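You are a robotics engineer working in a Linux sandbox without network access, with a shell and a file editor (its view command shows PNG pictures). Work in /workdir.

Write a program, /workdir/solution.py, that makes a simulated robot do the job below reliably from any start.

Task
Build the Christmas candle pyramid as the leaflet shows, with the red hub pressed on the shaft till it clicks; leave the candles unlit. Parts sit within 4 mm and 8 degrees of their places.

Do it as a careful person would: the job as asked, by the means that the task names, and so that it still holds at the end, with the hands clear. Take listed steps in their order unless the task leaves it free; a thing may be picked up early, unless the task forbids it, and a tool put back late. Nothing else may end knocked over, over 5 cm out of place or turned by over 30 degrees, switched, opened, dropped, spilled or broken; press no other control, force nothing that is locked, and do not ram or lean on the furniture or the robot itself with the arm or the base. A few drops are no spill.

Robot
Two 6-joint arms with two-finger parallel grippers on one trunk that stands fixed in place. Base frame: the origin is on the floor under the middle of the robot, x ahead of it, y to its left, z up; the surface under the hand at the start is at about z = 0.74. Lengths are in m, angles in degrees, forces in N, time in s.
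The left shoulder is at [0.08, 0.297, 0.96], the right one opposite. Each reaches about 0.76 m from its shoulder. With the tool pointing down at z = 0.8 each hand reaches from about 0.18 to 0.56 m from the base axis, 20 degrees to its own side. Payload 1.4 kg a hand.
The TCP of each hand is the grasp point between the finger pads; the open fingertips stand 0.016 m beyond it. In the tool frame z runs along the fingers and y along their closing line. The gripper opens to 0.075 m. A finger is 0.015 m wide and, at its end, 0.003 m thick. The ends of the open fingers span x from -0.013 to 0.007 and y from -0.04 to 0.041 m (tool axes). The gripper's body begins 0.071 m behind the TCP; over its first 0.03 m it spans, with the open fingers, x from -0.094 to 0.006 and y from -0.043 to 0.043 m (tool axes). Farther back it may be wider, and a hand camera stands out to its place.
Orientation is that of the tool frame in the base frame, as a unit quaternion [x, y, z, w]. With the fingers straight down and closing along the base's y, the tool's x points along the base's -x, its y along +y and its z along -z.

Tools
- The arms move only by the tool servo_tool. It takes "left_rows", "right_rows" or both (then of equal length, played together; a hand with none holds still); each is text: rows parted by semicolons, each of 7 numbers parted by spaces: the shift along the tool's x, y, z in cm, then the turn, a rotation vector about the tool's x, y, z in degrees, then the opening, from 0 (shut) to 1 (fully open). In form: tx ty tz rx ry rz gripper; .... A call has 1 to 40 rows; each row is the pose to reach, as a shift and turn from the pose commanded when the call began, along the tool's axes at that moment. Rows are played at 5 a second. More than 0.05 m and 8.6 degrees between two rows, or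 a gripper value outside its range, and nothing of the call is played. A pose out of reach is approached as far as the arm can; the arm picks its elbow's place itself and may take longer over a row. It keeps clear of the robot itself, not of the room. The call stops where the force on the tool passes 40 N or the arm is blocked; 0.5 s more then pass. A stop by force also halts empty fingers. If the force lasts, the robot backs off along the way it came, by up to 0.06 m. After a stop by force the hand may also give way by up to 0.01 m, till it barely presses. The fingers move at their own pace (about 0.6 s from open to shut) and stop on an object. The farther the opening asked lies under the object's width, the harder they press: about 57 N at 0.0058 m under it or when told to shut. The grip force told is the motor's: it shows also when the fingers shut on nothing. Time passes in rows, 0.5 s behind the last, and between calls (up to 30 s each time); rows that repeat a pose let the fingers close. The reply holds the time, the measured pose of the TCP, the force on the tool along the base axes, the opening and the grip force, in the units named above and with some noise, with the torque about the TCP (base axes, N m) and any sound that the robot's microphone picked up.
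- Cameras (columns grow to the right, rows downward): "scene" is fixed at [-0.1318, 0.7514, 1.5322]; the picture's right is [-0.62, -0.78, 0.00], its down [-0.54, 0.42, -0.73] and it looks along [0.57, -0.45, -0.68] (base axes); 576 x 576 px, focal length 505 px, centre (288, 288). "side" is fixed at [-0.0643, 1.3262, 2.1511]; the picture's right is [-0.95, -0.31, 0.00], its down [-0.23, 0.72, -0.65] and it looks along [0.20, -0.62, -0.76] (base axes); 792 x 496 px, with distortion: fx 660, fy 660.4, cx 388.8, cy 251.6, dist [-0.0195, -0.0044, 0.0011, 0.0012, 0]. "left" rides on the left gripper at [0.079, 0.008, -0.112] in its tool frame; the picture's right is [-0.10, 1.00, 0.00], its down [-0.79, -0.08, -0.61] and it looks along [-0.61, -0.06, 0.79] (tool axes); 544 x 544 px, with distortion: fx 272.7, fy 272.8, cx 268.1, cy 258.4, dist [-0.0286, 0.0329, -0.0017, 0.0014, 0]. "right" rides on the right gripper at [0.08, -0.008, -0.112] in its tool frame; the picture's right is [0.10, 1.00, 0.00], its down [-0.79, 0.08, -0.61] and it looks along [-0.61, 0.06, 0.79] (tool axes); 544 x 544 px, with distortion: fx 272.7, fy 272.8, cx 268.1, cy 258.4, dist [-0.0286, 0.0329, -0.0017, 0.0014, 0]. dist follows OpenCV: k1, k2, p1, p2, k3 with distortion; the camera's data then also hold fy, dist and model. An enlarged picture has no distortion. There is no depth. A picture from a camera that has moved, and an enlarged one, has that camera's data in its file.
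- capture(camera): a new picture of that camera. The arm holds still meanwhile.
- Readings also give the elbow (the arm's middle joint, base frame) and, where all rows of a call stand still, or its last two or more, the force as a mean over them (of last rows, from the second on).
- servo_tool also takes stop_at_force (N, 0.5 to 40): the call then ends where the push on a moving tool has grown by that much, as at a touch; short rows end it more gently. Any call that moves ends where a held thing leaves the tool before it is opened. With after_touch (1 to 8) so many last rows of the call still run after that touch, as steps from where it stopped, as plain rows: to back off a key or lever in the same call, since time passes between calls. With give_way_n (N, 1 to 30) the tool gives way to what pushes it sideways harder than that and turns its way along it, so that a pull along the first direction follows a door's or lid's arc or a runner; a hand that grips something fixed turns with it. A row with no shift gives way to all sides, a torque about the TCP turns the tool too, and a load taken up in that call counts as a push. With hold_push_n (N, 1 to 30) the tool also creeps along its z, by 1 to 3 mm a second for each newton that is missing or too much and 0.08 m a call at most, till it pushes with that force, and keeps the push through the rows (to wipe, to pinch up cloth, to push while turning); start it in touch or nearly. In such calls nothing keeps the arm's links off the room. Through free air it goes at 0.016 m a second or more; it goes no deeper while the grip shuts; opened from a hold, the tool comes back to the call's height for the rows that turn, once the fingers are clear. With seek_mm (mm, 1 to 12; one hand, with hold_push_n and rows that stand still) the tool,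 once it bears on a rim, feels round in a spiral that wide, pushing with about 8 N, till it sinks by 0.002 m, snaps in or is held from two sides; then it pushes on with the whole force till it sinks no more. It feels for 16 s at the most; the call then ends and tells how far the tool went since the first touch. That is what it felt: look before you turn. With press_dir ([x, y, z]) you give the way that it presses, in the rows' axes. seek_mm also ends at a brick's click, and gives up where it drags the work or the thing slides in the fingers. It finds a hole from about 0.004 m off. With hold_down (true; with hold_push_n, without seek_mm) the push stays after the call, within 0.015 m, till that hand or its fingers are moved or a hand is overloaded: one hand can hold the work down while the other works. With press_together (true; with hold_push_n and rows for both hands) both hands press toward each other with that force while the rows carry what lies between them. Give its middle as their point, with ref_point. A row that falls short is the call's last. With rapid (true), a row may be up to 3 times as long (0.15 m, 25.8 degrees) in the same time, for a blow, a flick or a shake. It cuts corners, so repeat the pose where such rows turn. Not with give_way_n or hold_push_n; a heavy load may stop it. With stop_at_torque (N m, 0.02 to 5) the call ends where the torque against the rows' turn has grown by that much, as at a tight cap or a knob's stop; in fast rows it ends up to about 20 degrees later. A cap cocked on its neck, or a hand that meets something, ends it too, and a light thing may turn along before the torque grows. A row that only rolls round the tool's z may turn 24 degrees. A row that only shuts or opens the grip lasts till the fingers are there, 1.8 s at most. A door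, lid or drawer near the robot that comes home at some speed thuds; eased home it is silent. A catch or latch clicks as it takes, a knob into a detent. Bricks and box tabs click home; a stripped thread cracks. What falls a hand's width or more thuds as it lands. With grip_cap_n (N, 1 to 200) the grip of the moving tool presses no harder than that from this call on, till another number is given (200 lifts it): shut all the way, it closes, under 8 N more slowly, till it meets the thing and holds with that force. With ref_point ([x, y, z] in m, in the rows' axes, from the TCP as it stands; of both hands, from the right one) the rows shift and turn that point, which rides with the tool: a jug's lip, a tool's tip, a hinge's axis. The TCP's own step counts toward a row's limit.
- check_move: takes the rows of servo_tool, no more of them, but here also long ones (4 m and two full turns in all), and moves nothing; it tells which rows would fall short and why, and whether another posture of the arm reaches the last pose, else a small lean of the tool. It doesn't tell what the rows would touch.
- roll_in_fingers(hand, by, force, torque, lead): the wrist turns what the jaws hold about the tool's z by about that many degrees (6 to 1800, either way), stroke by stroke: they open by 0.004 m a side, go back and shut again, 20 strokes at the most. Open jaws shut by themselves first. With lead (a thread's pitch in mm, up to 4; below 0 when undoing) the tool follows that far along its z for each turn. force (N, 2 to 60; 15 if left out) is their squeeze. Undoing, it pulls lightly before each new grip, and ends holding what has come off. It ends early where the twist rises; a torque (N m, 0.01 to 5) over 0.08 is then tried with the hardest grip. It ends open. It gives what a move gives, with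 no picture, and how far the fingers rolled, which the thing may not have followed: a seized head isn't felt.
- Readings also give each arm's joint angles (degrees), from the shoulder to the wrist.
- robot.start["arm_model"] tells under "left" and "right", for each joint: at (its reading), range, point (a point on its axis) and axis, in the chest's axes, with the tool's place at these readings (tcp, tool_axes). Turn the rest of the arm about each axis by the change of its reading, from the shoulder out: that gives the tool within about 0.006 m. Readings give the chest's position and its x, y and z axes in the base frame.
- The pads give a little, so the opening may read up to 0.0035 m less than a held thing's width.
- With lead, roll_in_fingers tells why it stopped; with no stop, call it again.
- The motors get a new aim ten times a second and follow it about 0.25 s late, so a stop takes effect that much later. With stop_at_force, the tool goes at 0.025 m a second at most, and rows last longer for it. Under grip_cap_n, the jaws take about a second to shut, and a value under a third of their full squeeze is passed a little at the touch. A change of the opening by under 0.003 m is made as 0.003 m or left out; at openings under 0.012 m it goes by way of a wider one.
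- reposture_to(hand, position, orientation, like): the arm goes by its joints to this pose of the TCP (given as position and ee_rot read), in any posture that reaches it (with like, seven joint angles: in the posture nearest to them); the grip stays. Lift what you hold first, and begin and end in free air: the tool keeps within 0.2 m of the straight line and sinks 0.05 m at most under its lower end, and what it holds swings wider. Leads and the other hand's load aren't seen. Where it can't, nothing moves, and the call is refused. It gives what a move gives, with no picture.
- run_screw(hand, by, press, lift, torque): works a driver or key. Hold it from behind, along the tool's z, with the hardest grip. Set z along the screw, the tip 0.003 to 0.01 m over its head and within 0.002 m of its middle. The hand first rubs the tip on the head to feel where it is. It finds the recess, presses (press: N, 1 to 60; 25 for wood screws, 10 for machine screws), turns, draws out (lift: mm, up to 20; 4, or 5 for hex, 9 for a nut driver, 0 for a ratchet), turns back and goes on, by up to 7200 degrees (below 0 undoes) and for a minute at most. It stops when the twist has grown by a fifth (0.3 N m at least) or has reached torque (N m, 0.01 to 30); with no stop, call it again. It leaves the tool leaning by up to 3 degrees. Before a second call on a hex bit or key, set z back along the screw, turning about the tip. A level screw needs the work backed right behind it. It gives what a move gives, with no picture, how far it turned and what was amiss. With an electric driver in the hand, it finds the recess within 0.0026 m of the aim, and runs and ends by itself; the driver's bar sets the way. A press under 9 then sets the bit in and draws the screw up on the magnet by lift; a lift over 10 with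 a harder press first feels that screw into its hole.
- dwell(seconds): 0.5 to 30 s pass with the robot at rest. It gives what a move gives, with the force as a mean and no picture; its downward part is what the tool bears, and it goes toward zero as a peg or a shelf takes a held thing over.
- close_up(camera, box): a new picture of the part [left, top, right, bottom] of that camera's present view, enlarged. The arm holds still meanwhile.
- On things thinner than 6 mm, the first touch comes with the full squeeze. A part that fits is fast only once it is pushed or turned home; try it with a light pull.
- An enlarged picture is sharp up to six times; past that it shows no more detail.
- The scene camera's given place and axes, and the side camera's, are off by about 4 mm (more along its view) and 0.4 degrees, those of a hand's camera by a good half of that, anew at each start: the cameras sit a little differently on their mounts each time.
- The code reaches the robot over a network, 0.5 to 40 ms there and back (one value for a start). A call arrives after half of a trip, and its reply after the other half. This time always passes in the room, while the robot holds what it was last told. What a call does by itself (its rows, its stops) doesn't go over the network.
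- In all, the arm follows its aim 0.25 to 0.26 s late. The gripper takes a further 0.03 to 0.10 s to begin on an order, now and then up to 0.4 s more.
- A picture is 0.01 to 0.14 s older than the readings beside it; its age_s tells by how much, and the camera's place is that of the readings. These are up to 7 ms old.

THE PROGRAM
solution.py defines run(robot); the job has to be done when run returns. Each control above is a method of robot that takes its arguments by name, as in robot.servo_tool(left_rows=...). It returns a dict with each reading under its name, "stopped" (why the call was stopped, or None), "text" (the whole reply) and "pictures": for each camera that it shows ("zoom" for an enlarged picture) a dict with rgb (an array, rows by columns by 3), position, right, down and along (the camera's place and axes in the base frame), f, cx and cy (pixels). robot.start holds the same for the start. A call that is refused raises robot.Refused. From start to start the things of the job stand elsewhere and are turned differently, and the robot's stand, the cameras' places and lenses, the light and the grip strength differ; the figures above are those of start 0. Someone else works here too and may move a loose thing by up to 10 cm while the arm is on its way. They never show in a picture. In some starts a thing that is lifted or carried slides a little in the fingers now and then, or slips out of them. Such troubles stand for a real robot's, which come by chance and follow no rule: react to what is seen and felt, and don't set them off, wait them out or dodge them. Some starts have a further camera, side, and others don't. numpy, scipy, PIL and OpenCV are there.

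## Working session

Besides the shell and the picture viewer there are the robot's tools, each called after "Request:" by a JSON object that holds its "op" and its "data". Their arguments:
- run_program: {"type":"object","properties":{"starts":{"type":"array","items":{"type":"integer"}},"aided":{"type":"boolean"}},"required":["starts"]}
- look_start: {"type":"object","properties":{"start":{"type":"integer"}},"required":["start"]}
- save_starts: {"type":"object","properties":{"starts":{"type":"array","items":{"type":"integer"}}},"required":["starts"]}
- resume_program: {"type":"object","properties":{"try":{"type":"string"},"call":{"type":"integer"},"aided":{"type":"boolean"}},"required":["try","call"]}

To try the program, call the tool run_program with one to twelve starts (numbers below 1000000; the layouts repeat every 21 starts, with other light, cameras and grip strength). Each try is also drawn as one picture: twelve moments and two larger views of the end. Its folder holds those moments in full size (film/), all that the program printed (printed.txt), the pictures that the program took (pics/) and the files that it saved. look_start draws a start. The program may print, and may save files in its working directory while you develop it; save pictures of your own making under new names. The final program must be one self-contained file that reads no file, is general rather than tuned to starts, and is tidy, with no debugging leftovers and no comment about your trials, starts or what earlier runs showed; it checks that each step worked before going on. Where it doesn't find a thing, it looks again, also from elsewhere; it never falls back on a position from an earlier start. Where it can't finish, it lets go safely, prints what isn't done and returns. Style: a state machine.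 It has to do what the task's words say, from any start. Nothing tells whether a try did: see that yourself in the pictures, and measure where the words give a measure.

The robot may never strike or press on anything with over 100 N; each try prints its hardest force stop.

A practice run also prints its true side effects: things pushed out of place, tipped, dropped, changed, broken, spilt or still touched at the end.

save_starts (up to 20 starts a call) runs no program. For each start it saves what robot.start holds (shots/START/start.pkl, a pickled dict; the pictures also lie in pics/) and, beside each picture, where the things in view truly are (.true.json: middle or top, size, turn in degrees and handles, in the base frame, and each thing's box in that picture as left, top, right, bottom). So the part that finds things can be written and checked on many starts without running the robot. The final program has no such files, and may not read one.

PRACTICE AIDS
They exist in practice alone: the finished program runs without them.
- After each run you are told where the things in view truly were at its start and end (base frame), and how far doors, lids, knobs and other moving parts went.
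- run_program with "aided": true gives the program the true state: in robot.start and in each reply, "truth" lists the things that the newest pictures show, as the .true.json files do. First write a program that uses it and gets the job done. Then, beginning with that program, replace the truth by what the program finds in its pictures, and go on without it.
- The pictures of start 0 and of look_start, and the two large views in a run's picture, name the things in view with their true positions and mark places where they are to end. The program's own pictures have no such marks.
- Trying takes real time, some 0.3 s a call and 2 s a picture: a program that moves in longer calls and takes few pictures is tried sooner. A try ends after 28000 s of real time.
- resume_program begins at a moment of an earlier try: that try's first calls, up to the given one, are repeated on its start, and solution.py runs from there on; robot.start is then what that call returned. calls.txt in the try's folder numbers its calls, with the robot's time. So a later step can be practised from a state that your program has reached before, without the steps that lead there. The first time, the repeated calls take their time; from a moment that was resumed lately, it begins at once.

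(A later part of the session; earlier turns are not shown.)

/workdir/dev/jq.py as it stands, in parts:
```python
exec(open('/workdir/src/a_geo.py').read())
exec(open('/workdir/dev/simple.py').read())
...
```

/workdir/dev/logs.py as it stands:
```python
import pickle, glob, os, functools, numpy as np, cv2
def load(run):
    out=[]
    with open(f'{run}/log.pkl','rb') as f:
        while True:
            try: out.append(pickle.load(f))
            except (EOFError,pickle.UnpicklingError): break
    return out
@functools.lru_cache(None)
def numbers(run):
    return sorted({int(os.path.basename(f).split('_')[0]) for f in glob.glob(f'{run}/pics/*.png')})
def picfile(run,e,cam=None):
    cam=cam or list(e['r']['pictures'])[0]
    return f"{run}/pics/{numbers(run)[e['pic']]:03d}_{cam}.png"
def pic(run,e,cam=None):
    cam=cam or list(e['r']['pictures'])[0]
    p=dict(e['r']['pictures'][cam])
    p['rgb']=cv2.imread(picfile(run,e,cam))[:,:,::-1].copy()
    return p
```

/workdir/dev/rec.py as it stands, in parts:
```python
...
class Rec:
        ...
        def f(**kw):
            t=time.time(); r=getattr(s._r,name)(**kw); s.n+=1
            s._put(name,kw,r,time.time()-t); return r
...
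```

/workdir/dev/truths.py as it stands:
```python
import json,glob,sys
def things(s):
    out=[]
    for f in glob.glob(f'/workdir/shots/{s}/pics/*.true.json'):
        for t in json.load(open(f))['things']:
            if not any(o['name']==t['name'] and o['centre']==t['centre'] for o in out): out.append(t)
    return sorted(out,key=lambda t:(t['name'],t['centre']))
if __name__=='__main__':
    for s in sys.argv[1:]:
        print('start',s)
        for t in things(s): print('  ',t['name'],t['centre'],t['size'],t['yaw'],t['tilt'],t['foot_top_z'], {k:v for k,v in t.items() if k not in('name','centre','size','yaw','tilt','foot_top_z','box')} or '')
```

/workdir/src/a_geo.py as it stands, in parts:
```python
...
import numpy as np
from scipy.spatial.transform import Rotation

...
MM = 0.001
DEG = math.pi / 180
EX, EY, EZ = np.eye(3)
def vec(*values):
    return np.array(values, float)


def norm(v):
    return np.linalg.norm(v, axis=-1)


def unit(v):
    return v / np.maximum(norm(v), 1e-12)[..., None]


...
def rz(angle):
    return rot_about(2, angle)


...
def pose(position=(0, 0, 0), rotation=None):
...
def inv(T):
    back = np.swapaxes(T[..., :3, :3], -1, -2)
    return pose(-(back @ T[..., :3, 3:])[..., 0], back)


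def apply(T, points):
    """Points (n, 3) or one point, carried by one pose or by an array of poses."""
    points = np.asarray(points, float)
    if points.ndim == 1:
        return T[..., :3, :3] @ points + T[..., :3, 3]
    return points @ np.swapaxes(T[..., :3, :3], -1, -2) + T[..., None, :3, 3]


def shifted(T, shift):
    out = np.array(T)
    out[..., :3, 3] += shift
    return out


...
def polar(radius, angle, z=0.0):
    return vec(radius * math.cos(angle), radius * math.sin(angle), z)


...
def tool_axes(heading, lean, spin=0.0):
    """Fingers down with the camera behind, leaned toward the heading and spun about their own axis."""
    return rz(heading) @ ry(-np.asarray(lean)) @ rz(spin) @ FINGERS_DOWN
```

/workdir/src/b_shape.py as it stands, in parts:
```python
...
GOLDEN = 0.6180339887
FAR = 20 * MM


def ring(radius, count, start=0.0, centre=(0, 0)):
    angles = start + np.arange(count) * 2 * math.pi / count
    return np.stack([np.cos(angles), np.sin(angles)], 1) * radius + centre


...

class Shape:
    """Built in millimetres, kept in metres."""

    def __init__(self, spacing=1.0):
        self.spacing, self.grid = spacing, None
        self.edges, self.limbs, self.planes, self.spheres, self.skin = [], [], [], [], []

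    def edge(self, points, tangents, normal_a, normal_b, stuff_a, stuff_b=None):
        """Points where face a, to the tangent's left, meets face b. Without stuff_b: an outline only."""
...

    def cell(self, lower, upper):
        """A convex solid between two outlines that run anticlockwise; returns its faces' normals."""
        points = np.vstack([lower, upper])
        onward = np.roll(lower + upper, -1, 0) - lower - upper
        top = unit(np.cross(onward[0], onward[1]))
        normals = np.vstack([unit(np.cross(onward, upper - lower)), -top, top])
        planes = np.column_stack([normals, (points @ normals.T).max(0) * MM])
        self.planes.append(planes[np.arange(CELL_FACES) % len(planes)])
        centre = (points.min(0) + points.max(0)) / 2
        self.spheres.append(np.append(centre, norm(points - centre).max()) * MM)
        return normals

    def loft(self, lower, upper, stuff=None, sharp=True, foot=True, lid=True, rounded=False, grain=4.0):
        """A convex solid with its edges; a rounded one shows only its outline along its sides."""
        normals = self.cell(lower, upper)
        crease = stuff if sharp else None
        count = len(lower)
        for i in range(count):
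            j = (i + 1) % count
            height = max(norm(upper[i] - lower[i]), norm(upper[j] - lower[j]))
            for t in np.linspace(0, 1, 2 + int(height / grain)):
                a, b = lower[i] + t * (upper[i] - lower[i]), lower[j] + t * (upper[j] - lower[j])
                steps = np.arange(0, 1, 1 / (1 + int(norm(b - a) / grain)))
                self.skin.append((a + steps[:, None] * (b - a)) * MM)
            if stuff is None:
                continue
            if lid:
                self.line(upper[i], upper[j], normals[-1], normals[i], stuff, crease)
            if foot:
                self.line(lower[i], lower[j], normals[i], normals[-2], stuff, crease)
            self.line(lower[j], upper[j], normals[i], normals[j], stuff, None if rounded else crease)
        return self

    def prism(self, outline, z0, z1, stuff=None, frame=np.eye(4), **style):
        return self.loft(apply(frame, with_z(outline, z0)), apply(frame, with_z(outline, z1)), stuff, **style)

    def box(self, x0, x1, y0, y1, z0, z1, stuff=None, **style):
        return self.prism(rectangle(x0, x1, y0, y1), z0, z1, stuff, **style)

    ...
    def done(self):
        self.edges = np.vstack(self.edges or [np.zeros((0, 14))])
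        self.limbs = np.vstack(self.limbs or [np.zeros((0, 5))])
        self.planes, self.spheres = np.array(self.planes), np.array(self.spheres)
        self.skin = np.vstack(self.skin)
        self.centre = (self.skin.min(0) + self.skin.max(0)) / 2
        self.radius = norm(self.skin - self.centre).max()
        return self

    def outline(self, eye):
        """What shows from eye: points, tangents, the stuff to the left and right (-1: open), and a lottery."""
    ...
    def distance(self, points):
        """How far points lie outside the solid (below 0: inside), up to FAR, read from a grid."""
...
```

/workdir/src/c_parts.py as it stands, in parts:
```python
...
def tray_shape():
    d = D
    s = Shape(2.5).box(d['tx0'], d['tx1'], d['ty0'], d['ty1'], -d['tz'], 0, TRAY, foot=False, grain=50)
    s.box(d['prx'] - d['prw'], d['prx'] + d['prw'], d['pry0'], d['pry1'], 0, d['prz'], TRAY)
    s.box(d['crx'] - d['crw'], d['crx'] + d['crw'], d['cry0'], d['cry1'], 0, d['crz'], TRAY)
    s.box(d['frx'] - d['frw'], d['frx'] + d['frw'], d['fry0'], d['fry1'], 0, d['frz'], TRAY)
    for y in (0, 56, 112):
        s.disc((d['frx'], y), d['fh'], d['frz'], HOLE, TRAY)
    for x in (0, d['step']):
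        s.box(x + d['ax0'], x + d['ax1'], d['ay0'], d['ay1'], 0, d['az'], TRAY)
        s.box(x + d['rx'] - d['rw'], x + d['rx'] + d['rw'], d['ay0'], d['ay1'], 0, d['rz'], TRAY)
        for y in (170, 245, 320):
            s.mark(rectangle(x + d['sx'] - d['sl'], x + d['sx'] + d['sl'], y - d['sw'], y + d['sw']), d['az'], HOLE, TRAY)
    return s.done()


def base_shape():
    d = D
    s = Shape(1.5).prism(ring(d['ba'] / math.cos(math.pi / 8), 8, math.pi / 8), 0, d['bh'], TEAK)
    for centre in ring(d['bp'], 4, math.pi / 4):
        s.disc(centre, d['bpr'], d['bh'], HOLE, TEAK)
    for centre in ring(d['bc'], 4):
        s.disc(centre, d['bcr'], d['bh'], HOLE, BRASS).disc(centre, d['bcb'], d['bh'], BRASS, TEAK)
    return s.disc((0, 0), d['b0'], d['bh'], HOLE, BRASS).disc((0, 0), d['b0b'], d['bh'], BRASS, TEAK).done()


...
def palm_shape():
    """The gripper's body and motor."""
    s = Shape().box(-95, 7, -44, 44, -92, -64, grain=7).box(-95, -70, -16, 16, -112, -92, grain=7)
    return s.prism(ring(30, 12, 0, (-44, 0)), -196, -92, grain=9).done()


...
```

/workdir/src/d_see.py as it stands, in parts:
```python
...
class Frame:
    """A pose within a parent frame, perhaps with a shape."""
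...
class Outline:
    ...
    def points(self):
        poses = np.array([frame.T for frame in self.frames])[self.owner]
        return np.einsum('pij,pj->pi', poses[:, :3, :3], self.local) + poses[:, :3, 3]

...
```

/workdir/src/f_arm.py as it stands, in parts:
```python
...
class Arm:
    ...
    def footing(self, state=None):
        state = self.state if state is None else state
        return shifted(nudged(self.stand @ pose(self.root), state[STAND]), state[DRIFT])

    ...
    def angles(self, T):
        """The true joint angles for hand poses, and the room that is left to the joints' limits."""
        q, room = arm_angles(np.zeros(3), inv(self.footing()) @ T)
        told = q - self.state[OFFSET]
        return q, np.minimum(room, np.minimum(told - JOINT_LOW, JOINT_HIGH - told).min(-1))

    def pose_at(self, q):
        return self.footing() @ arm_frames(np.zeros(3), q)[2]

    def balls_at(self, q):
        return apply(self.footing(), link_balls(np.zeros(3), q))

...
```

```bash
cd /workdir; python3 - <<'EOF'
s=open('/workdir/src/b_shape.py').read()
s=s.replace('''        count = len(lower)
        for i in range(count):
            j = (i + 1) % count
            height = max(norm(upper[i] - lower[i]), norm(upper[j] - lower[j]))
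            for t in np.linspace(0, 1, 2 + int(height / grain)):
                a, b = lower[i] + t * (upper[i] - lower[i]), lower[j] + t * (upper[j] - lower[j])
                steps = np.arange(0, 1, 1 / (1 + int(norm(b - a) / grain)))
                self.skin.append((a + steps[:, None] * (b - a)) * MM)
            if stuff is None:
''','''        count = len(lower)
        for i in range(count):
            j = (i + 1) % count
            self.patch(lower[i], lower[j], upper[i], upper[j])
            if lid:
                self.patch(upper[i], upper[j], upper.mean(0), upper.mean(0))
            if stuff is None:
''')
s=s.replace("lid=True, rounded=False, grain=4.0):","lid=True):")
s=s.replace("stuff, None if rounded else crease)","stuff, crease)")
s=s.replace('"""A convex solid with its edges; a rounded one shows only its outline along its sides."""','"""A convex solid with its edges; one that is not sharp shows only its outline."""')
s=s.replace('''    def cell(self, lower, upper):''','''    def patch(self, a, b, c, d):
        """Covers the face between the lines ab and cd with skin points."""
        u, v = (np.linspace(0, 1, 2 + int(max(norm(p), norm(q)) / self.grain * 1.5))
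                for p, q in ((b - a, d - c), (c - a, d - b)))
        near, far = a + u[:, None] * (b - a), c + u[:, None] * (d - c)
        self.skin.append((near + v[:, None, None] * (far - near)).reshape(-1, 3) * MM)

    def cell(self, lower, upper):''')
s=s.replace("    def __init__(self, spacing=1.0):\n        self.spacing, self.grid = spacing, None\n","    def __init__(self, spacing=1.0, grain=4.0):\n        self.spacing, self.grain, self.grid = spacing, grain, None\n")
s=s.replace('''        self.skin = np.vstack(self.skin)
        self.centre = (self.skin.min(0) + self.skin.max(0)) / 2
''','''        skin = np.vstack(self.skin)
        self.corners = thinned(skin[ConvexHull(skin).vertices], 3 * MM)
        self.skin = np.vstack([thinned(skin, self.grain * MM), self.corners])
        self.centre = (self.skin.min(0) + self.skin.max(0)) / 2
''')
s=s.replace('''class Shape:''','''def thinned(points, grain):
    return points[np.unique(np.round(points / grain) @ (1, 1e4, 1e8), return_index=True)[1]]


class Shape:''')
open('/workdir/src/b_shape.py','w').write(s)
s=open('/workdir/src/a_geo.py').read()
s=s.replace("from scipy.spatial.transform","from scipy.sparse.csgraph import dijkstra\nfrom scipy.spatial import ConvexHull\nfrom scipy.spatial.transform")
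open('/workdir/src/a_geo.py','w').write(s)
s=open('/workdir/src/c_parts.py').read()
import re
s=re.sub(r", grain=\d+","",s)
s=s.replace("s = Shape(2.5).box(d['tx0']","s = Shape(2.5, 4.5).box(d['tx0']").replace("s = Shape(1.5).prism(ring(d['ba']","s = Shape(1.5, 5).prism(ring(d['ba']")
s=s.replace("s = Shape().box(-95, 7, -44","s = Shape(grain=7).box(-95, 7, -44")
open('/workdir/src/c_parts.py','w').write(s)
EOF
cat > src/g_plan.py <<'EOF'


# ---------------------------------------------------------------------------------------------
# Planning: clearance from the room, the kit and the other arm; ways between postures.
# ---------------------------------------------------------------------------------------------

TABLE_TOP = -9 * MM
TRAY_BOX = vec((-212, -380, -9), (130, 380, 0)) * MM
ROOM = np.concatenate([[TRAY_BOX], vec(
    ((-265, -600, -60), (220, 600, -9)),       # table
    ((-310, -999, -99), (400, -570, 999)),     # armoire
    ((-999, 580, -99), (400, 999, 999)),       # left wall
    ((128, -450, 55), (400, 450, 105)),        # ledge under the leaflets
    ((155, -450, 55), (400, 450, 190)),        # leaflets
    ((170, -999, 190), (400, 999, 999)),
    ((30, -520, 497), (400, 520, 999)),        # shelf
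    ((-110, 415, -9), (110, 600, 35)),         # cloths
    ((-230, -560, -9), (100, -392, 28))) * MM])
TRUNK = vec([(-0.4, -0.44, 0.84), (0.185, 0.44, 0.905)])


def box_distance(points, boxes):
    """From points (..., 3) to the nearest of some boxes, each given by two corners."""
    nearest = np.full(points.shape[:-1], 1.0)
    low, high = points.reshape(-1, 3).min(0) - 0.08, points.reshape(-1, 3).max(0) + 0.08
    for start, end in boxes[(boxes[:, 0] < high).all(1) & (boxes[:, 1] > low).all(1)]:
        out = np.maximum(start - points, points - end)
        nearest = np.minimum(nearest, norm(np.maximum(out, 0)) + np.minimum(out.max(-1), 0))
    return nearest


def hand_distance(arm, points, opening):
    """How far points, given in the tool's axes, lie from the fingers; the body counts as 3 mm larger."""
    folded = points.copy()
    folded[..., 1] = np.abs(points[..., 1]) - opening / 2
    body = np.minimum(arm.hand.shape.distance(points), arm.stalk.shape.distance(points - np.float32(arm.stalk.local[:3, 3])))
    return np.minimum(arm.fingers[0].shape.distance(folded), body - 3 * MM)


def hand_points(arm, opening, which):
    """The hand's skin or corners, in the tool's axes."""
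    places = [np.zeros(3), arm.stalk.local[:3, 3], EY * opening / 2, -EY * opening / 2]
    return np.vstack([getattr(frame.shape, which) + place for frame, place in zip(arm.solids(), places)])


class Space:
    """What an arm has to keep clear of."""

    def __init__(self, arm, solids, other=None):
        self.arm = arm
        self.balls = None if other is None else other.balls_at(other.q)
        solids = list(solids) + (other.solids() if other else [])
        cloud = np.vstack([apply(solid.T, solid.shape.skin) for solid in solids])
        self.cloud = np.float32(cloud[(cloud[:, 2] > 0.5 * MM) | (box_distance(cloud, ROOM[:1]) > 0.5 * MM)])
        self.coarse = thinned(self.cloud[self.cloud[:, 2] > 30 * MM], 15 * MM)

    def clearance(self, q, opening, load=None):
        """The least gap in each posture, up to FAR. load is a shape and its pose in the hand."""
        q = np.reshape(q, (-1, 6))
        return np.concatenate([self.gaps(q[k:k + 12], opening, load) for k in range(0, len(q), 12)] + [np.zeros(0)])

    def gaps(self, q, opening, load):
        arm = self.arm
        T, balls = arm.pose_at(q), arm.balls_at(q)
        corners = hand_points(arm, opening, 'corners')
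        if load:
            corners = np.vstack([corners, apply(load[1], load[0].corners)])
        corners = apply(T, corners)
        gaps = [box_distance(corners, ROOM).min(1), (box_distance(balls, ROOM) - LINK_RADII).min(1),
                box_distance(apply(inv(arm.stand), corners), TRUNK).min(1) - 5 * MM,
                (box_distance(apply(inv(arm.stand), balls[:, 5:]), TRUNK) - LINK_RADII[5:]).min(1)]
        if len(self.coarse):
            squares = (balls ** 2).sum(-1)[..., None] - 2 * balls @ self.coarse.T + (self.coarse ** 2).sum(1)
            gaps.append((np.sqrt(np.maximum(squares.min(2), 0)) - LINK_RADII).min(1) - 10 * MM)
        if self.balls is not None:
            gaps.append((norm(balls[:, :, None] - self.balls) - LINK_RADII[:, None] - LINK_RADII).min((1, 2)) - 15 * MM)
            gaps.append((norm(corners[:, :, None] - self.balls[3:]) - LINK_RADII[3:]).min((1, 2)) - 15 * MM)
        low, high = corners.min((0, 1)) - FAR, corners.max((0, 1)) + FAR
        near = self.cloud[((self.cloud > low) & (self.cloud < high)).all(1)]
        if len(near):
            gaps.append(hand_distance(arm, apply(np.float32(inv(T)), near), opening).min(1))
            if load:
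                gaps.append(load[0].distance(apply(np.float32(inv(T @ load[1])), near)).min(1) - 3 * MM)
        return np.minimum(np.min(gaps, 0), FAR - 3 * MM)

    def way(self, start, goal, opening, load=None):
        """Postures that lead from start to goal, by a lazy search among some more; None if there are none."""
        arm, rng = self.arm, np.random.default_rng(0)
        ends = arm.pose_at(np.array([start, goal]))
        exits = [shifted(T, EZ * up + unit((arm.footing()[:3, 3] - T[:3, 3]) * (1, 1, 0)) * back - T[:3, 2] * out)
                 for T in ends for up in (0, 0.025, 0.06, 0.1, 0.15, 0.2)
                 for back, out in ((0, 0), (0, 0.04), (0.06, 0), (0.12, 0))]
        q, room = arm.angles(np.array(exits))
        blends = start + (goal - start) * rng.uniform(-0.1, 1.1, (60, 1)) + rng.normal(0, 0.25, (60, 6))
        blends[:, 1:3] -= rng.uniform(0, 0.5, (60, 2))
        q = np.vstack([q[room > 0], blends[arm.angles(arm.pose_at(blends))[1] > 0.05]])
        at_ends = self.clearance([start, goal], opening, load)
        clear = self.clearance(q, opening, load)
        for margin in (14 * MM, 8 * MM, 3 * MM):
            nodes = np.vstack([start, goal, q[clear >= margin]])
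            need = np.concatenate([np.minimum(at_ends - 1.5 * MM, margin), np.full(len(nodes) - 2, margin)])
            marks = apply(arm.pose_at(nodes), vec((0, 0, 0), (0.09, 0, -0.12), (-0.04, 0, -0.2)))
            length = norm(marks[:, None] - marks).max(2)
            cost, checked = length + 0.02 + 0.3 * np.abs(nodes[:, None] - nodes).max(2) * 0.2, set()
            for _ in range(150):
                before = dijkstra(cost, indices=0, return_predecessors=True)[1]
                if before[1] < 0:
                    break
                path = [1]
                while path[-1]:
                    path.append(before[path[-1]])
                for a, b in set(zip(path, path[1:])) - checked:
                    share = np.linspace(0, 1, 3 + int(cost[a, b] / (12 * MM)))
                    least = np.minimum(margin, np.minimum(need[a] + share * length[a, b] / 8,
                                                          need[b] + (1 - share) * length[a, b] / 8))
                    if (self.clearance(nodes[a] + (nodes[b] - nodes[a]) * share[:, None], opening, load) < least - 1e-6).any():
                        cost[a, b] = cost[b, a] = np.inf
                        break
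                    checked.add((a, b))
                else:
                    return nodes[path[-2::-1]]
        return None
EOF
cat > dev/world.py <<'EOF'
# dev: a world from the truth
from truths import things as _things
SH={k:globals()[k+'_shape']() for k in 'tray base cross turntable hub pillar candle tree snowman paddle'.split()}
class FakeRobot:
    def __init__(s,n):
        import pickle
        s.start=pickle.load(open(f'/workdir/shots/{n}/start.pkl','rb'))
def kit(T):
    cr=[t for t in T if 'cross' in t['name']][0]
    K=pose(rotation=rz((cr['yaw']+90)*DEG)); K[:3,3]=vec(*cr['centre'][:2],.749)-apply(K,(.045,-.192,0)); return K
EOF
cat > dev/f1.py <<'EOF'
exec(open('/workdir/dev/base.py').read()); exec(open('/workdir/dev/world.py').read())
print({k:(len(s.skin),len(s.corners)) for k,s in SH.items()})
rb=FakeRobot(0); L=Arm(rb,'left'); R=Arm(rb,'right'); print([(len(f.shape.skin),len(f.shape.corners)) for f in L.solids()])
def grasp(c,t,e,x0=-3):
    # tool pose in the part's frame, heading +x
    Rm=tool_axes(0,t); return pose(vec(*c)*MM-Rm@vec(x0,0,e)*MM,Rm)
def best(arms,solids,seat,c,e,op,spins,ts=range(0,61,5),up=0.015):
    out=[]
    for a in arms:
        sp=Space(a,solids)
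        key=[(t,s) for t in ts for s in spins]
        T=np.array([seat@pose(rotation=rz(s*DEG))@grasp(c,t*DEG,e) for t,s in key])
        q,room=a.angles(T); room=np.minimum(room,a.angles(shifted(T,EZ*up))[1]); i=np.flatnonzero(room>0.03)
        cl=sp.clearance(q[i],op*MM)
        ok=i[cl>4*MM]
        out.append('%s %4.1f t%s'%(a.side[0],cl.max()*1000,(min(key[k][0] for k in ok),max(key[k][0] for k in ok)) if len(ok) else '-') if len(i) else a.side[0]+' ---')
    return ' | '.join(o.ljust(17) for o in out)
S=range(0,360,10)
for kx,ky,shift,yaw in ((.47,.01,0,0),(.52,.11,0,0),(.57,.22,0,0),(.57,.11,0,0),(.58,.01,0,0),(.58,.01,-.04,0),(.58,.01,-.04,25),(.57,.22,-.04,25)):
    t0=time.time(); K=pose((kx,ky,.749))
    for a in (L,R): a.stand=inv(K)
    B=pose((shift,0,0),rz(yaw*DEG)); F=[Frame(pose(),None,SH['tray']),Frame(B,None,SH['base'])]
    print('kit',kx,ky,shift,yaw)
    print(' pick turntable',best((L,R),F,pose((.045,-.319,.001)),(0,0,135),2,24,S))
    print(' pick cross    ',best((L,R),F,pose((.045,-.192,0)),(0,0,18),9,44,S))
    print(' pick pillar   ',best((L,R),F,pose((-.088,-.276,0)),(0,0,117),2,30,S))
    seat=B@pose((0,0,.006)); print(' turntable     ',best((L,R),F,seat,(0,0,135),2,24,S)); F.append(Frame(seat,None,SH['turntable']))
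    for k,n in enumerate(('snowman','tree','tree')):
        s=seat@pose(polar(.035,math.pi+k*2*math.pi/3,.0137)); print(' '+n.ljust(14),best((L,R),F,s,(0,0,34) if k else (0,0,53),8,38 if k else 28,S)); F.append(Frame(s,None,SH[n]))
    for k in (1,-1,3,-3):
        s=B@pose(polar(.0735,k*math.pi/4,.008)); print(' pillar',str(k).ljust(7),best((L,R),F,s,(0,0,117),2,28,S)); F.append(Frame(s,None,SH['pillar']))
    s=B@pose((0,0,.132)); print(' cross         ',best((L,R),F,s,(0,0,18),9,40,S,up=.06)); F.append(Frame(s,None,SH['cross']))
    for k in (0,1,-1,2):
        s=B@pose(polar(.085,k*math.pi/2,.006)); print(' candle',str(k).ljust(7),best((L,R),F,s,(0,0,59),9,26,S)); F.append(Frame(s,None,SH['candle']))
    s=B@pose((0,0,.170)); print(' hub           ',best((L,R),F,s,(0,0,27),9,26,S,up=.025)); F.append(Frame(s,None,SH['hub']))
    for h in (-60,-40,-20,0,20):
        G=F+[Frame(s@pose(rotation=rz((h+60*k)*DEG))@pose((.019,0,.006)),None,SH['paddle']) for k in range(1,6)]
        print(' paddle',str(h).ljust(7),best((L,R),G,s@pose(rotation=rz(h*DEG))@pose((.019,0,.006)),(22,0,18.6),8,22,[0]))
    print(time.time()-t0)
EOF
export OMP_NUM_THREADS=1 OPENBLAS_NUM_THREADS=1; python3 dev/f1.py > tmp/f1.txt; head -3 tmp/f1.txt; tail -n +3 tmp/f1.txt | split -l 24 - tmp/f1_; paste tmp/f1_aa tmp/f1_ab tmp/f1_ac | expand -t 56; paste tmp/f1_ad tmp/f1_ae tmp/f1_af | expand -t 56;  paste tmp/f1_ag tmp/f1_ah | expand -t 56
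```

```text
{'tray': (17135, 17), 'base': (2025, 16), 'cross': (1096, 37), 'turntable': (1941, 353), 'hub': (858, 284), 'pillar': (598, 172), 'candle': (454, 236), 'tree': (499, 193), 'snowman': (406, 105), 'paddle': (416, 30)}
[(1018, 22), (505, 12), (1068, 14), (1068, 14)]
kit 0.47 0.01 0 0
kit 0.47 0.01 0 0                                       kit 0.52 0.11 0 0                                       kit 0.57 0.22 0 0
 pick turntable l ---             | r 17.0 t(0, 60)      pick turntable l ---             | r 17.0 t(15, 60)     pick turntable l 17.0 t(55, 60)  | r 17.0 t(35, 60) 
 pick cross     l  7.7 t(45, 50)  | r 12.5 t(0, 55)      pick cross     l  8.3 t(35, 50)  | r  9.8 t(20, 55)     pick cross     l  8.3 t(35, 50)  | r  8.0 t(40, 55) 
 pick pillar    l 17.0 t(45, 60)  | r 17.0 t(0, 60)      pick pillar    l 17.0 t(35, 60)  | r 17.0 t(0, 60)      pick pillar    l 17.0 t(25, 60)  | r 17.0 t(0, 60)  
 turntable      l 17.0 t(0, 60)   | r 17.0 t(15, 60)     turntable      l 17.0 t(0, 60)   | r 17.0 t(40, 60)     turntable      l 17.0 t(15, 60)  | r ---            
 snowman        l 17.0 t(0, 60)   | r 17.0 t(0, 60)      snowman        l 17.0 t(0, 60)   | r 17.0 t(40, 60)     snowman        l 17.0 t(0, 60)   | r 17.0 t(55, 60) 
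 tree           l  6.7 t(55, 60)  | r 11.2 t(5, 60)      tree           l  7.4 t(55, 60)  | r 11.2 t(45, 60)     tree           l  7.4 t(50, 60)  | r  7.4 t(60, 60) 
 tree           l 11.2 t(0, 60)   | r  4.5 t(60, 60)     tree           l 11.2 t(5, 60)   | r -7.3 t-            tree           l 11.2 t(0, 60)   | r ---            
 pillar 1       l 17.0 t(15, 60)  | r 17.0 t(30, 60)     pillar 1       l 17.0 t(20, 60)  | r -10.6 t-           pillar 1       l 17.0 t(25, 60)  | r ---            
 pillar -1      l 17.0 t(30, 60)  | r 17.0 t(20, 60)     pillar -1      l 17.0 t(25, 60)  | r 17.0 t(40, 60)     pillar -1      l 17.0 t(30, 60)  | r ---            
 pillar 3       l 17.0 t(0, 60)   | r 17.0 t(0, 60)      pillar 3       l 17.0 t(0, 60)   | r 17.0 t(40, 60)     pillar 3       l 17.0 t(0, 60)   | r ---            
 pillar -3      l 17.0 t(0, 60)   | r 17.0 t(0, 60)      pillar -3      l 17.0 t(0, 60)   | r 17.0 t(20, 60)     pillar -3      l 17.0 t(0, 60)   | r 17.0 t(45, 60) 
 cross          l 15.6 t(20, 60)  | r 15.6 t(25, 60)     cross          l 15.6 t(20, 60)  | r 15.6 t(45, 60)     cross          l 15.6 t(25, 60)  | r ---            
 candle 0       l -2.2 t-         | r -2.2 t-            candle 0       l -2.2 t-         | r -16.4 t-           candle 0       l -13.9 t-        | r ---            
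 candle 1       l 17.0 t(25, 60)  | r -2.2 t-            candle 1       l 17.0 t(25, 60)  | r -16.4 t-           candle 1       l 17.0 t(25, 60)  | r ---            
 candle -1      l  1.6 t-         | r 17.0 t(25, 60)     candle -1      l  6.0 t(50, 60)  | r 17.0 t(25, 60)     candle -1      l 14.6 t(35, 60)  | r 17.0 t(50, 60) 
 candle 2       l 17.0 t(25, 60)  | r 17.0 t(25, 60)     candle 2       l 17.0 t(25, 60)  | r 17.0 t(25, 60)     candle 2       l 17.0 t(25, 60)  | r 17.0 t(50, 60) 
 hub            l 10.3 t(20, 60)  | r 10.3 t(25, 60)     hub            l 10.3 t(20, 60)  | r 10.3 t(45, 60)     hub            l 10.3 t(25, 60)  | r ---            
 paddle -60     l  5.7 t(30, 40)  | r ---                paddle -60     l  5.7 t(30, 40)  | r ---                paddle -60     l  4.6 t(35, 40)  | r ---            
 paddle -40     l  5.7 t(30, 40)  | r ---                paddle -40     l  5.7 t(30, 40)  | r ---                paddle -40     l  4.6 t(35, 40)  | r ---            
 paddle -20     l  5.2 t(30, 40)  | r  4.8 t(40, 40)     paddle -20     l  5.2 t(30, 40)  | r ---                paddle -20     l  5.2 t(30, 40)  | r ---            
 paddle 0       l  5.7 t(30, 40)  | r  4.6 t(35, 40)     paddle 0       l  5.7 t(30, 40)  | r -8.0 t-            paddle 0       l  5.7 t(30, 40)  | r ---            
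 paddle 20      l  5.2 t(35, 40)  | r  5.2 t(30, 40)     paddle 20      l  5.2 t(30, 40)  | r -8.0 t-            paddle 20      l  5.2 t(35, 40)  | r ---            
1.4867472648620605                                      1.074159860610962                                       0.8944692611694336
kit 0.57 0.11 0 0                                       kit 0.58 0.01 0 0                                       kit 0.58 0.01 -0.04 0
 pick turntable l ---             | r 17.0 t(25, 60)     pick turntable l ---             | r 17.0 t(30, 60)     pick turntable l ---             | r 17.0 t(30, 60) 
 pick cross     l  7.7 t(45, 50)  | r  8.7 t(30, 55)     pick cross     l ---             | r  9.2 t(25, 55)     pick cross     l ---             | r  9.2 t(25, 55) 
 pick pillar    l 17.0 t(40, 60)  | r 17.0 t(0, 60)      pick pillar    l 17.0 t(60, 60)  | r 17.0 t(0, 60)      pick pillar    l 17.0 t(60, 60)  | r 17.0 t(0, 60)  
 turntable      l 17.0 t(25, 60)  | r 17.0 t(50, 60)     turntable      l 17.0 t(35, 60)  | r 17.0 t(35, 60)     turntable      l 17.0 t(25, 60)  | r 17.0 t(30, 60) 
 snowman        l 17.0 t(0, 60)   | r 17.0 t(40, 60)     snowman        l 17.0 t(40, 60)  | r 17.0 t(40, 60)     snowman        l 17.0 t(0, 60)   | r 17.0 t(40, 60) 
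 tree           l  6.7 t(55, 60)  | r 11.2 t(50, 60)     tree           l  0.2 t-         | r 11.2 t(50, 60)     tree           l  4.5 t(60, 60)  | r 11.2 t(45, 60) 
 tree           l 11.2 t(45, 60)  | r -8.8 t-            tree           l 11.2 t(50, 60)  | r  0.2 t-            tree           l 11.2 t(45, 60)  | r  0.2 t-        
 pillar 1       l 17.0 t(30, 60)  | r ---                pillar 1       l 17.0 t(40, 60)  | r  0.9 t-            pillar 1       l 17.0 t(30, 60)  | r  9.7 t(60, 60) 
 pillar -1      l 17.0 t(35, 60)  | r 17.0 t(50, 60)     pillar -1      l  1.6 t-         | r 17.0 t(40, 60)     pillar -1      l  8.9 t(55, 60)  | r 17.0 t(35, 60) 
 pillar 3       l 17.0 t(0, 60)   | r 17.0 t(45, 60)     pillar 3       l 17.0 t(20, 60)  | r 17.0 t(35, 60)     pillar 3       l 17.0 t(0, 60)   | r 17.0 t(25, 60) 
 pillar -3      l 17.0 t(15, 60)  | r 17.0 t(30, 60)     pillar -3      l 17.0 t(30, 60)  | r 17.0 t(20, 60)     pillar -3      l 17.0 t(25, 60)  | r 17.0 t(0, 60)  
 cross          l 15.6 t(30, 60)  | r 15.6 t(50, 60)     cross          l 15.6 t(40, 60)  | r 15.6 t(40, 60)     cross          l 15.6 t(30, 60)  | r 15.6 t(35, 60) 
 candle 0       l -16.4 t-        | r -16.4 t-           candle 0       l -16.4 t-        | r -16.4 t-           candle 0       l -16.4 t-        | r -16.4 t-       
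 candle 1       l 17.0 t(25, 60)  | r -16.4 t-           candle 1       l 17.0 t(25, 60)  | r -13.2 t-           candle 1       l 17.0 t(25, 60)  | r -13.2 t-       
 candle -1      l  6.0 t(60, 60)  | r 17.0 t(35, 60)     candle -1      l -13.2 t-        | r 17.0 t(25, 60)     candle -1      l -7.2 t-         | r 17.0 t(25, 60) 
 candle 2       l 17.0 t(25, 60)  | r 17.0 t(30, 60)     candle 2       l 17.0 t(25, 60)  | r 17.0 t(25, 60)     candle 2       l 17.0 t(25, 60)  | r 17.0 t(25, 60) 
 hub            l 10.3 t(30, 60)  | r 10.3 t(55, 60)     hub            l 10.3 t(40, 60)  | r 10.3 t(45, 60)     hub            l 10.3 t(35, 60)  | r 10.3 t(35, 60) 
 paddle -60     l  4.6 t(40, 40)  | r ---                paddle -60     l -5.0 t-         | r ---                paddle -60     l  3.0 t-         | r ---            
 paddle -40     l  4.6 t(40, 40)  | r ---                paddle -40     l -5.0 t-         | r ---                paddle -40     l  4.6 t(40, 40)  | r ---            
 paddle -20     l  5.2 t(35, 40)  | r ---                paddle -20     l -5.0 t-         | r ---                paddle -20     l  4.8 t(40, 40)  | r -8.0 t-        
 paddle 0       l  4.6 t(40, 40)  | r ---                paddle 0       l -5.0 t-         | r -8.0 t-            paddle 0       l  3.0 t-         | r -2.1 t-        
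 paddle 20      l  4.8 t(40, 40)  | r ---                paddle 20      l -10.5 t-        | r -8.0 t-            paddle 20      l -5.0 t-         | r -2.1 t-        
0.9174938201904297                                      0.8662996292114258                                      1.0067028999328613
kit 0.58 0.01 -0.04 25                                  kit 0.57 0.22 -0.04 25
 pick turntable l ---             | r 17.0 t(30, 60)     pick turntable l 17.0 t(55, 60)  | r 17.0 t(35, 60) 
 pick cross     l ---             | r  9.2 t(25, 55)     pick cross     l  8.3 t(35, 50)  | r  8.0 t(40, 55) 
 pick pillar    l 17.0 t(60, 60)  | r 17.0 t(0, 60)      pick pillar    l 17.0 t(25, 60)  | r 17.0 t(0, 60)  
 turntable      l 17.0 t(25, 60)  | r 17.0 t(30, 60)     turntable      l 17.0 t(0, 60)   | r 17.0 t(60, 60) 
 snowman        l 17.0 t(40, 60)  | r 17.0 t(40, 60)     snowman        l 17.0 t(0, 60)   | r 17.0 t(45, 60) 
 tree           l -8.0 t-         | r 11.2 t(50, 60)     tree           l  6.7 t(55, 60)  | r  6.7 t(60, 60) 
 tree           l 11.2 t(45, 60)  | r  7.5 t(55, 60)     tree           l 12.0 t(0, 60)   | r ---            
 pillar 1       l 17.0 t(25, 60)  | r 17.0 t(45, 60)     pillar 1       l 17.0 t(0, 60)   | r ---            
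 pillar -1      l  9.7 t(55, 60)  | r 17.0 t(40, 60)     pillar -1      l 17.0 t(25, 60)  | r ---            
 pillar 3       l 17.0 t(0, 60)   | r 17.0 t(20, 60)     pillar 3       l 17.0 t(0, 60)   | r 17.0 t(55, 60) 
 pillar -3      l 17.0 t(30, 60)  | r 17.0 t(0, 60)      pillar -3      l 17.0 t(0, 60)   | r 17.0 t(40, 60) 
 cross          l 15.6 t(30, 60)  | r 15.6 t(35, 60)     cross          l 15.6 t(15, 60)  | r ---            
 candle 0       l -7.3 t-         | r -16.4 t-           candle 0       l  2.4 t-         | r ---            
 candle 1       l 17.0 t(25, 60)  | r 14.6 t(55, 60)     candle 1       l 17.0 t(25, 60)  | r ---            
 candle -1      l -16.4 t-        | r 17.0 t(35, 60)     candle -1      l  1.6 t-         | r 14.6 t(50, 60) 
 candle 2       l 17.0 t(25, 60)  | r 17.0 t(25, 60)     candle 2       l 17.0 t(25, 60)  | r 17.0 t(35, 60) 
 hub            l 10.2 t(35, 60)  | r 10.3 t(35, 60)     hub            l 10.3 t(15, 60)  | r ---            
 paddle -60     l  4.6 t(40, 40)  | r ---                paddle -60     l  5.7 t(25, 40)  | r ---            
 paddle -40     l  4.6 t(40, 40)  | r -8.0 t-            paddle -40     l  5.7 t(25, 40)  | r ---            
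 paddle -20     l  3.0 t-         | r -2.1 t-            paddle -20     l  5.7 t(25, 40)  | r ---            
 paddle 0       l -10.5 t-        | r -2.1 t-            paddle 0       l  5.7 t(25, 40)  | r ---            
 paddle 20      l ---             | r -2.1 t-            paddle 20      l  5.2 t(25, 40)  | r ---            
0.9972467422485352                                      0.9974837303161621
```

```bash
cd /workdir; python3 - <<'EOF'
s=open('/workdir/src/b_shape.py').read()
s=s.replace("self.corners = thinned(skin[ConvexHull(skin).vertices], 3 * MM)","self.corners = skin[np.unique((skin @ SPOKES.T).argmax(0))]")
s=s.replace("FAR = 20 * MM\n","FAR = 20 * MM\nSPOKES = np.array(list(itertools.product((-1, -0.3, 0.3, 1), repeat=3)))\n")
open('/workdir/src/b_shape.py','w').write(s)
s=open('/workdir/src/a_geo.py').read()
s=s.replace("from scipy.spatial import ConvexHull\n","")
open('/workdir/src/a_geo.py','w').write(s)
EOF
cat > dev/f2.py <<'EOF'
exec(open('/workdir/dev/base.py').read()); exec(open('/workdir/dev/world.py').read())
rb=FakeRobot(0); L=Arm(rb,'left'); R=Arm(rb,'right')
def grasp(c,t,e,x0=-3):
    Rm=tool_axes(0,t); return pose(vec(*c)*MM-Rm@vec(x0,0,e)*MM,Rm)
def best(arms,solids,seat,c,e,op,spins,ts=range(0,76,5),up=0.012):
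    out=(-99,'-',0,0)
    key=[(t,s) for t in ts for s in spins]
    G=np.array([grasp(c,t*DEG,e) for t in ts])
    T=(seat@pose(rotation=rz(np.array(spins)*DEG))[None]@G[:,None]).reshape(-1,4,4)
    for a in arms:
        sp=Space(a,solids)
        q,room=a.angles(T); room=np.minimum(room,a.angles(shifted(T,EZ*up))[1]); i=np.flatnonzero(room>0.03)
        if len(i):
            cl=sp.clearance(q[i],op*MM); out=max(out,(cl.max()*1000,a.side[0],*key[i[cl.argmax()]]))
    return out
S=list(range(-140,141,5))
for kx,ky in ((.47,.01),(.52,.11),(.52,.21),(.57,.22),(.57,.16),(.57,.11),(.57,.06),(.58,.01)):
  K=pose((kx,ky,.749))
  for a in (L,R): a.stand=inv(K)
  print('kit',kx,ky)
  for sy in (0,.03):
   o=[]
   for yaw in (15,22,29,36,45):
    B=pose((-.035,sy,0),rz(yaw*DEG)); F=[Frame(pose(),None,SH['tray']),Frame(B,None,SH['base']),Frame(B@pose((0,0,.006)),None,SH['turntable'])]
    for k in (1,-1,3,-3): F.append(Frame(B@pose(polar(.0735,k*math.pi/4,.008)),None,SH['pillar']))
    F.append(Frame(B@pose((0,0,.132)),None,SH['cross']))
    o.append('%d: '%yaw+' '.join('%3.0f%s t%2d h%4d'%best((L,R),F,pose((B@pose(polar(.085,k*math.pi/2,.010)))[:3,3]),(0,0,60),9,24,S) for k in (0,-1)))
   print('  ',sy,' | '.join(o))
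EOF
export OMP_NUM_THREADS=1 OPENBLAS_NUM_THREADS=1; time python3 dev/f2.py
```

```text
kit 0.47 0.01
   0 15:   4l t15 h -45  17r t40 h 105 | 22:   4l t15 h -40  17r t40 h 110 | 29:   5l t30 h-115  17r t40 h 115 | 36:   9l t60 h -95  17r t45 h 105 | 45:  16l t60 h -95  16r t60 h  95
   0.03 15:   4l t15 h -45  17r t40 h 105 | 22:   4l t15 h -40  17r t40 h 110 | 29:   5l t25 h-120  17r t40 h 115 | 36:   8l t25 h-125  17r t45 h 105 | 45:  13l t55 h -95  17r t65 h  95
kit 0.52 0.11
   0 15:   4l t15 h -45  17r t40 h 105 | 22:   4l t15 h -40  17r t45 h  95 | 29:   4l t65 h -90  17r t45 h 100 | 36:   6l t60 h -90  17r t55 h  95 | 45:  13l t60 h -90  17r t65 h  95
   0.03 15:   4l t15 h -45  17r t45 h  85 | 22:   4l t15 h -40  17r t45 h  95 | 29:   4l t65 h -90  17r t50 h  90 | 36:   6l t60 h -90  17r t55 h  95 | 45:  13l t60 h -90  17r t65 h  95
kit 0.52 0.21
   0 15:   4l t15 h -45  17r t45 h  85 | 22:   4l t15 h -40  17r t50 h  85 | 29:   4l t15 h  90  17r t55 h  85 | 36:   4l t15 h -25  17r t60 h  90 | 45:   9l t45 h -95  15r t65 h  90
   0.03 15:   4l t15 h -45  17r t50 h  80 | 22:   4l t15 h -40  17r t50 h  85 | 29:   4l t15 h  90  17r t55 h  85 | 36:   4l t15 h -25  17r t65 h  85 | 45:   9l t60 h -85  14r t70 h  90
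kit 0.57 0.22
   0 15:   1l t25 h -30  17r t55 h  70 | 22:   4l t20 h -30  17r t60 h  75 | 29:   4l t20 h -25  17r t65 h  80 | 36:   4l t20 h -15  15r t65 h  80 | 45:   4l t15 h -15   7r t70 h  75
   0.03 15:   1l t25 h -30  17r t55 h  70 | 22:   4l t20 h -30  17r t60 h  75 | 29:   4l t20 h -25  16r t65 h  75 | 36:   4l t20 h -15  13r t70 h  75 | 45:   4l t15 h -15   3r t70 h  70
kit 0.57 0.16
   0 15:   1l t25 h -30  17r t50 h  80 | 22:   1l t25 h -25  17r t55 h  80 | 29:   4l t20 h -25  17r t55 h  85 | 36:   4l t20 h -15  17r t65 h  85 | 45:   5l t65 h -80  14r t70 h  85
   0.03 15:   1l t25 h -30  17r t50 h  80 | 22:   4l t20 h -30  17r t55 h  80 | 29:   4l t20 h -25  17r t60 h  85 | 36:   4l t20 h -15  17r t65 h  85 | 45:   4l t15 h -15  11r t70 h  80
kit 0.57 0.11
   0 15:   1l t25 h -30  17r t45 h  85 | 22:   1l t25 h -25  17r t50 h  85 | 29:   1l t25 h -15  17r t55 h  85 | 36:   4l t65 h -85  17r t60 h  90 | 45:   9l t60 h -85  14r t70 h  90
   0.03 15:   1l t25 h -30  17r t45 h  85 | 22:   1l t25 h -25  17r t50 h  85 | 29:   3l t20 h -20  17r t55 h  85 | 36:   4l t20 h -15  17r t65 h  85 | 45:   9l t60 h -85  14r t70 h  85
kit 0.57 0.06
   0 15:  -5l t30 h -30  17r t45 h  85 | 22:  -4l t75 h -80  17r t50 h  85 | 29:   1l t25 h -15  17r t50 h  90 | 36:   4l t65 h -85  17r t60 h  90 | 45:  13l t60 h -90  15r t65 h  90
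   0.03 15:  -5l t30 h -30  17r t45 h  85 | 22:   1l t25 h -25  17r t50 h  85 | 29:   1l t25 h -15  17r t55 h  85 | 36:   4l t65 h -85  17r t60 h  90 | 45:   9l t60 h -85  15r t65 h  90
kit 0.58 0.01
   0 15:  -7l t75 h -80  17r t45 h  85 | 22:  -4l t75 h -80  17r t50 h  85 | 29:  -0l t65 h -85  17r t50 h  90 | 36:   4l t65 h -85  17r t60 h  90 | 45:   9l t60 h -85  15r t65 h  90
   0.03 15:  -7l t75 h -80  17r t45 h  85 | 22:  -4l t75 h -80  17r t50 h  85 | 29:  -0l t65 h -85  17r t55 h  85 | 36:   4l t65 h -85  17r t60 h  90 | 45:   9l t60 h -85  15r t65 h  90
real	0m20.818s
user	0m20.597s
sys	0m0.164s
```

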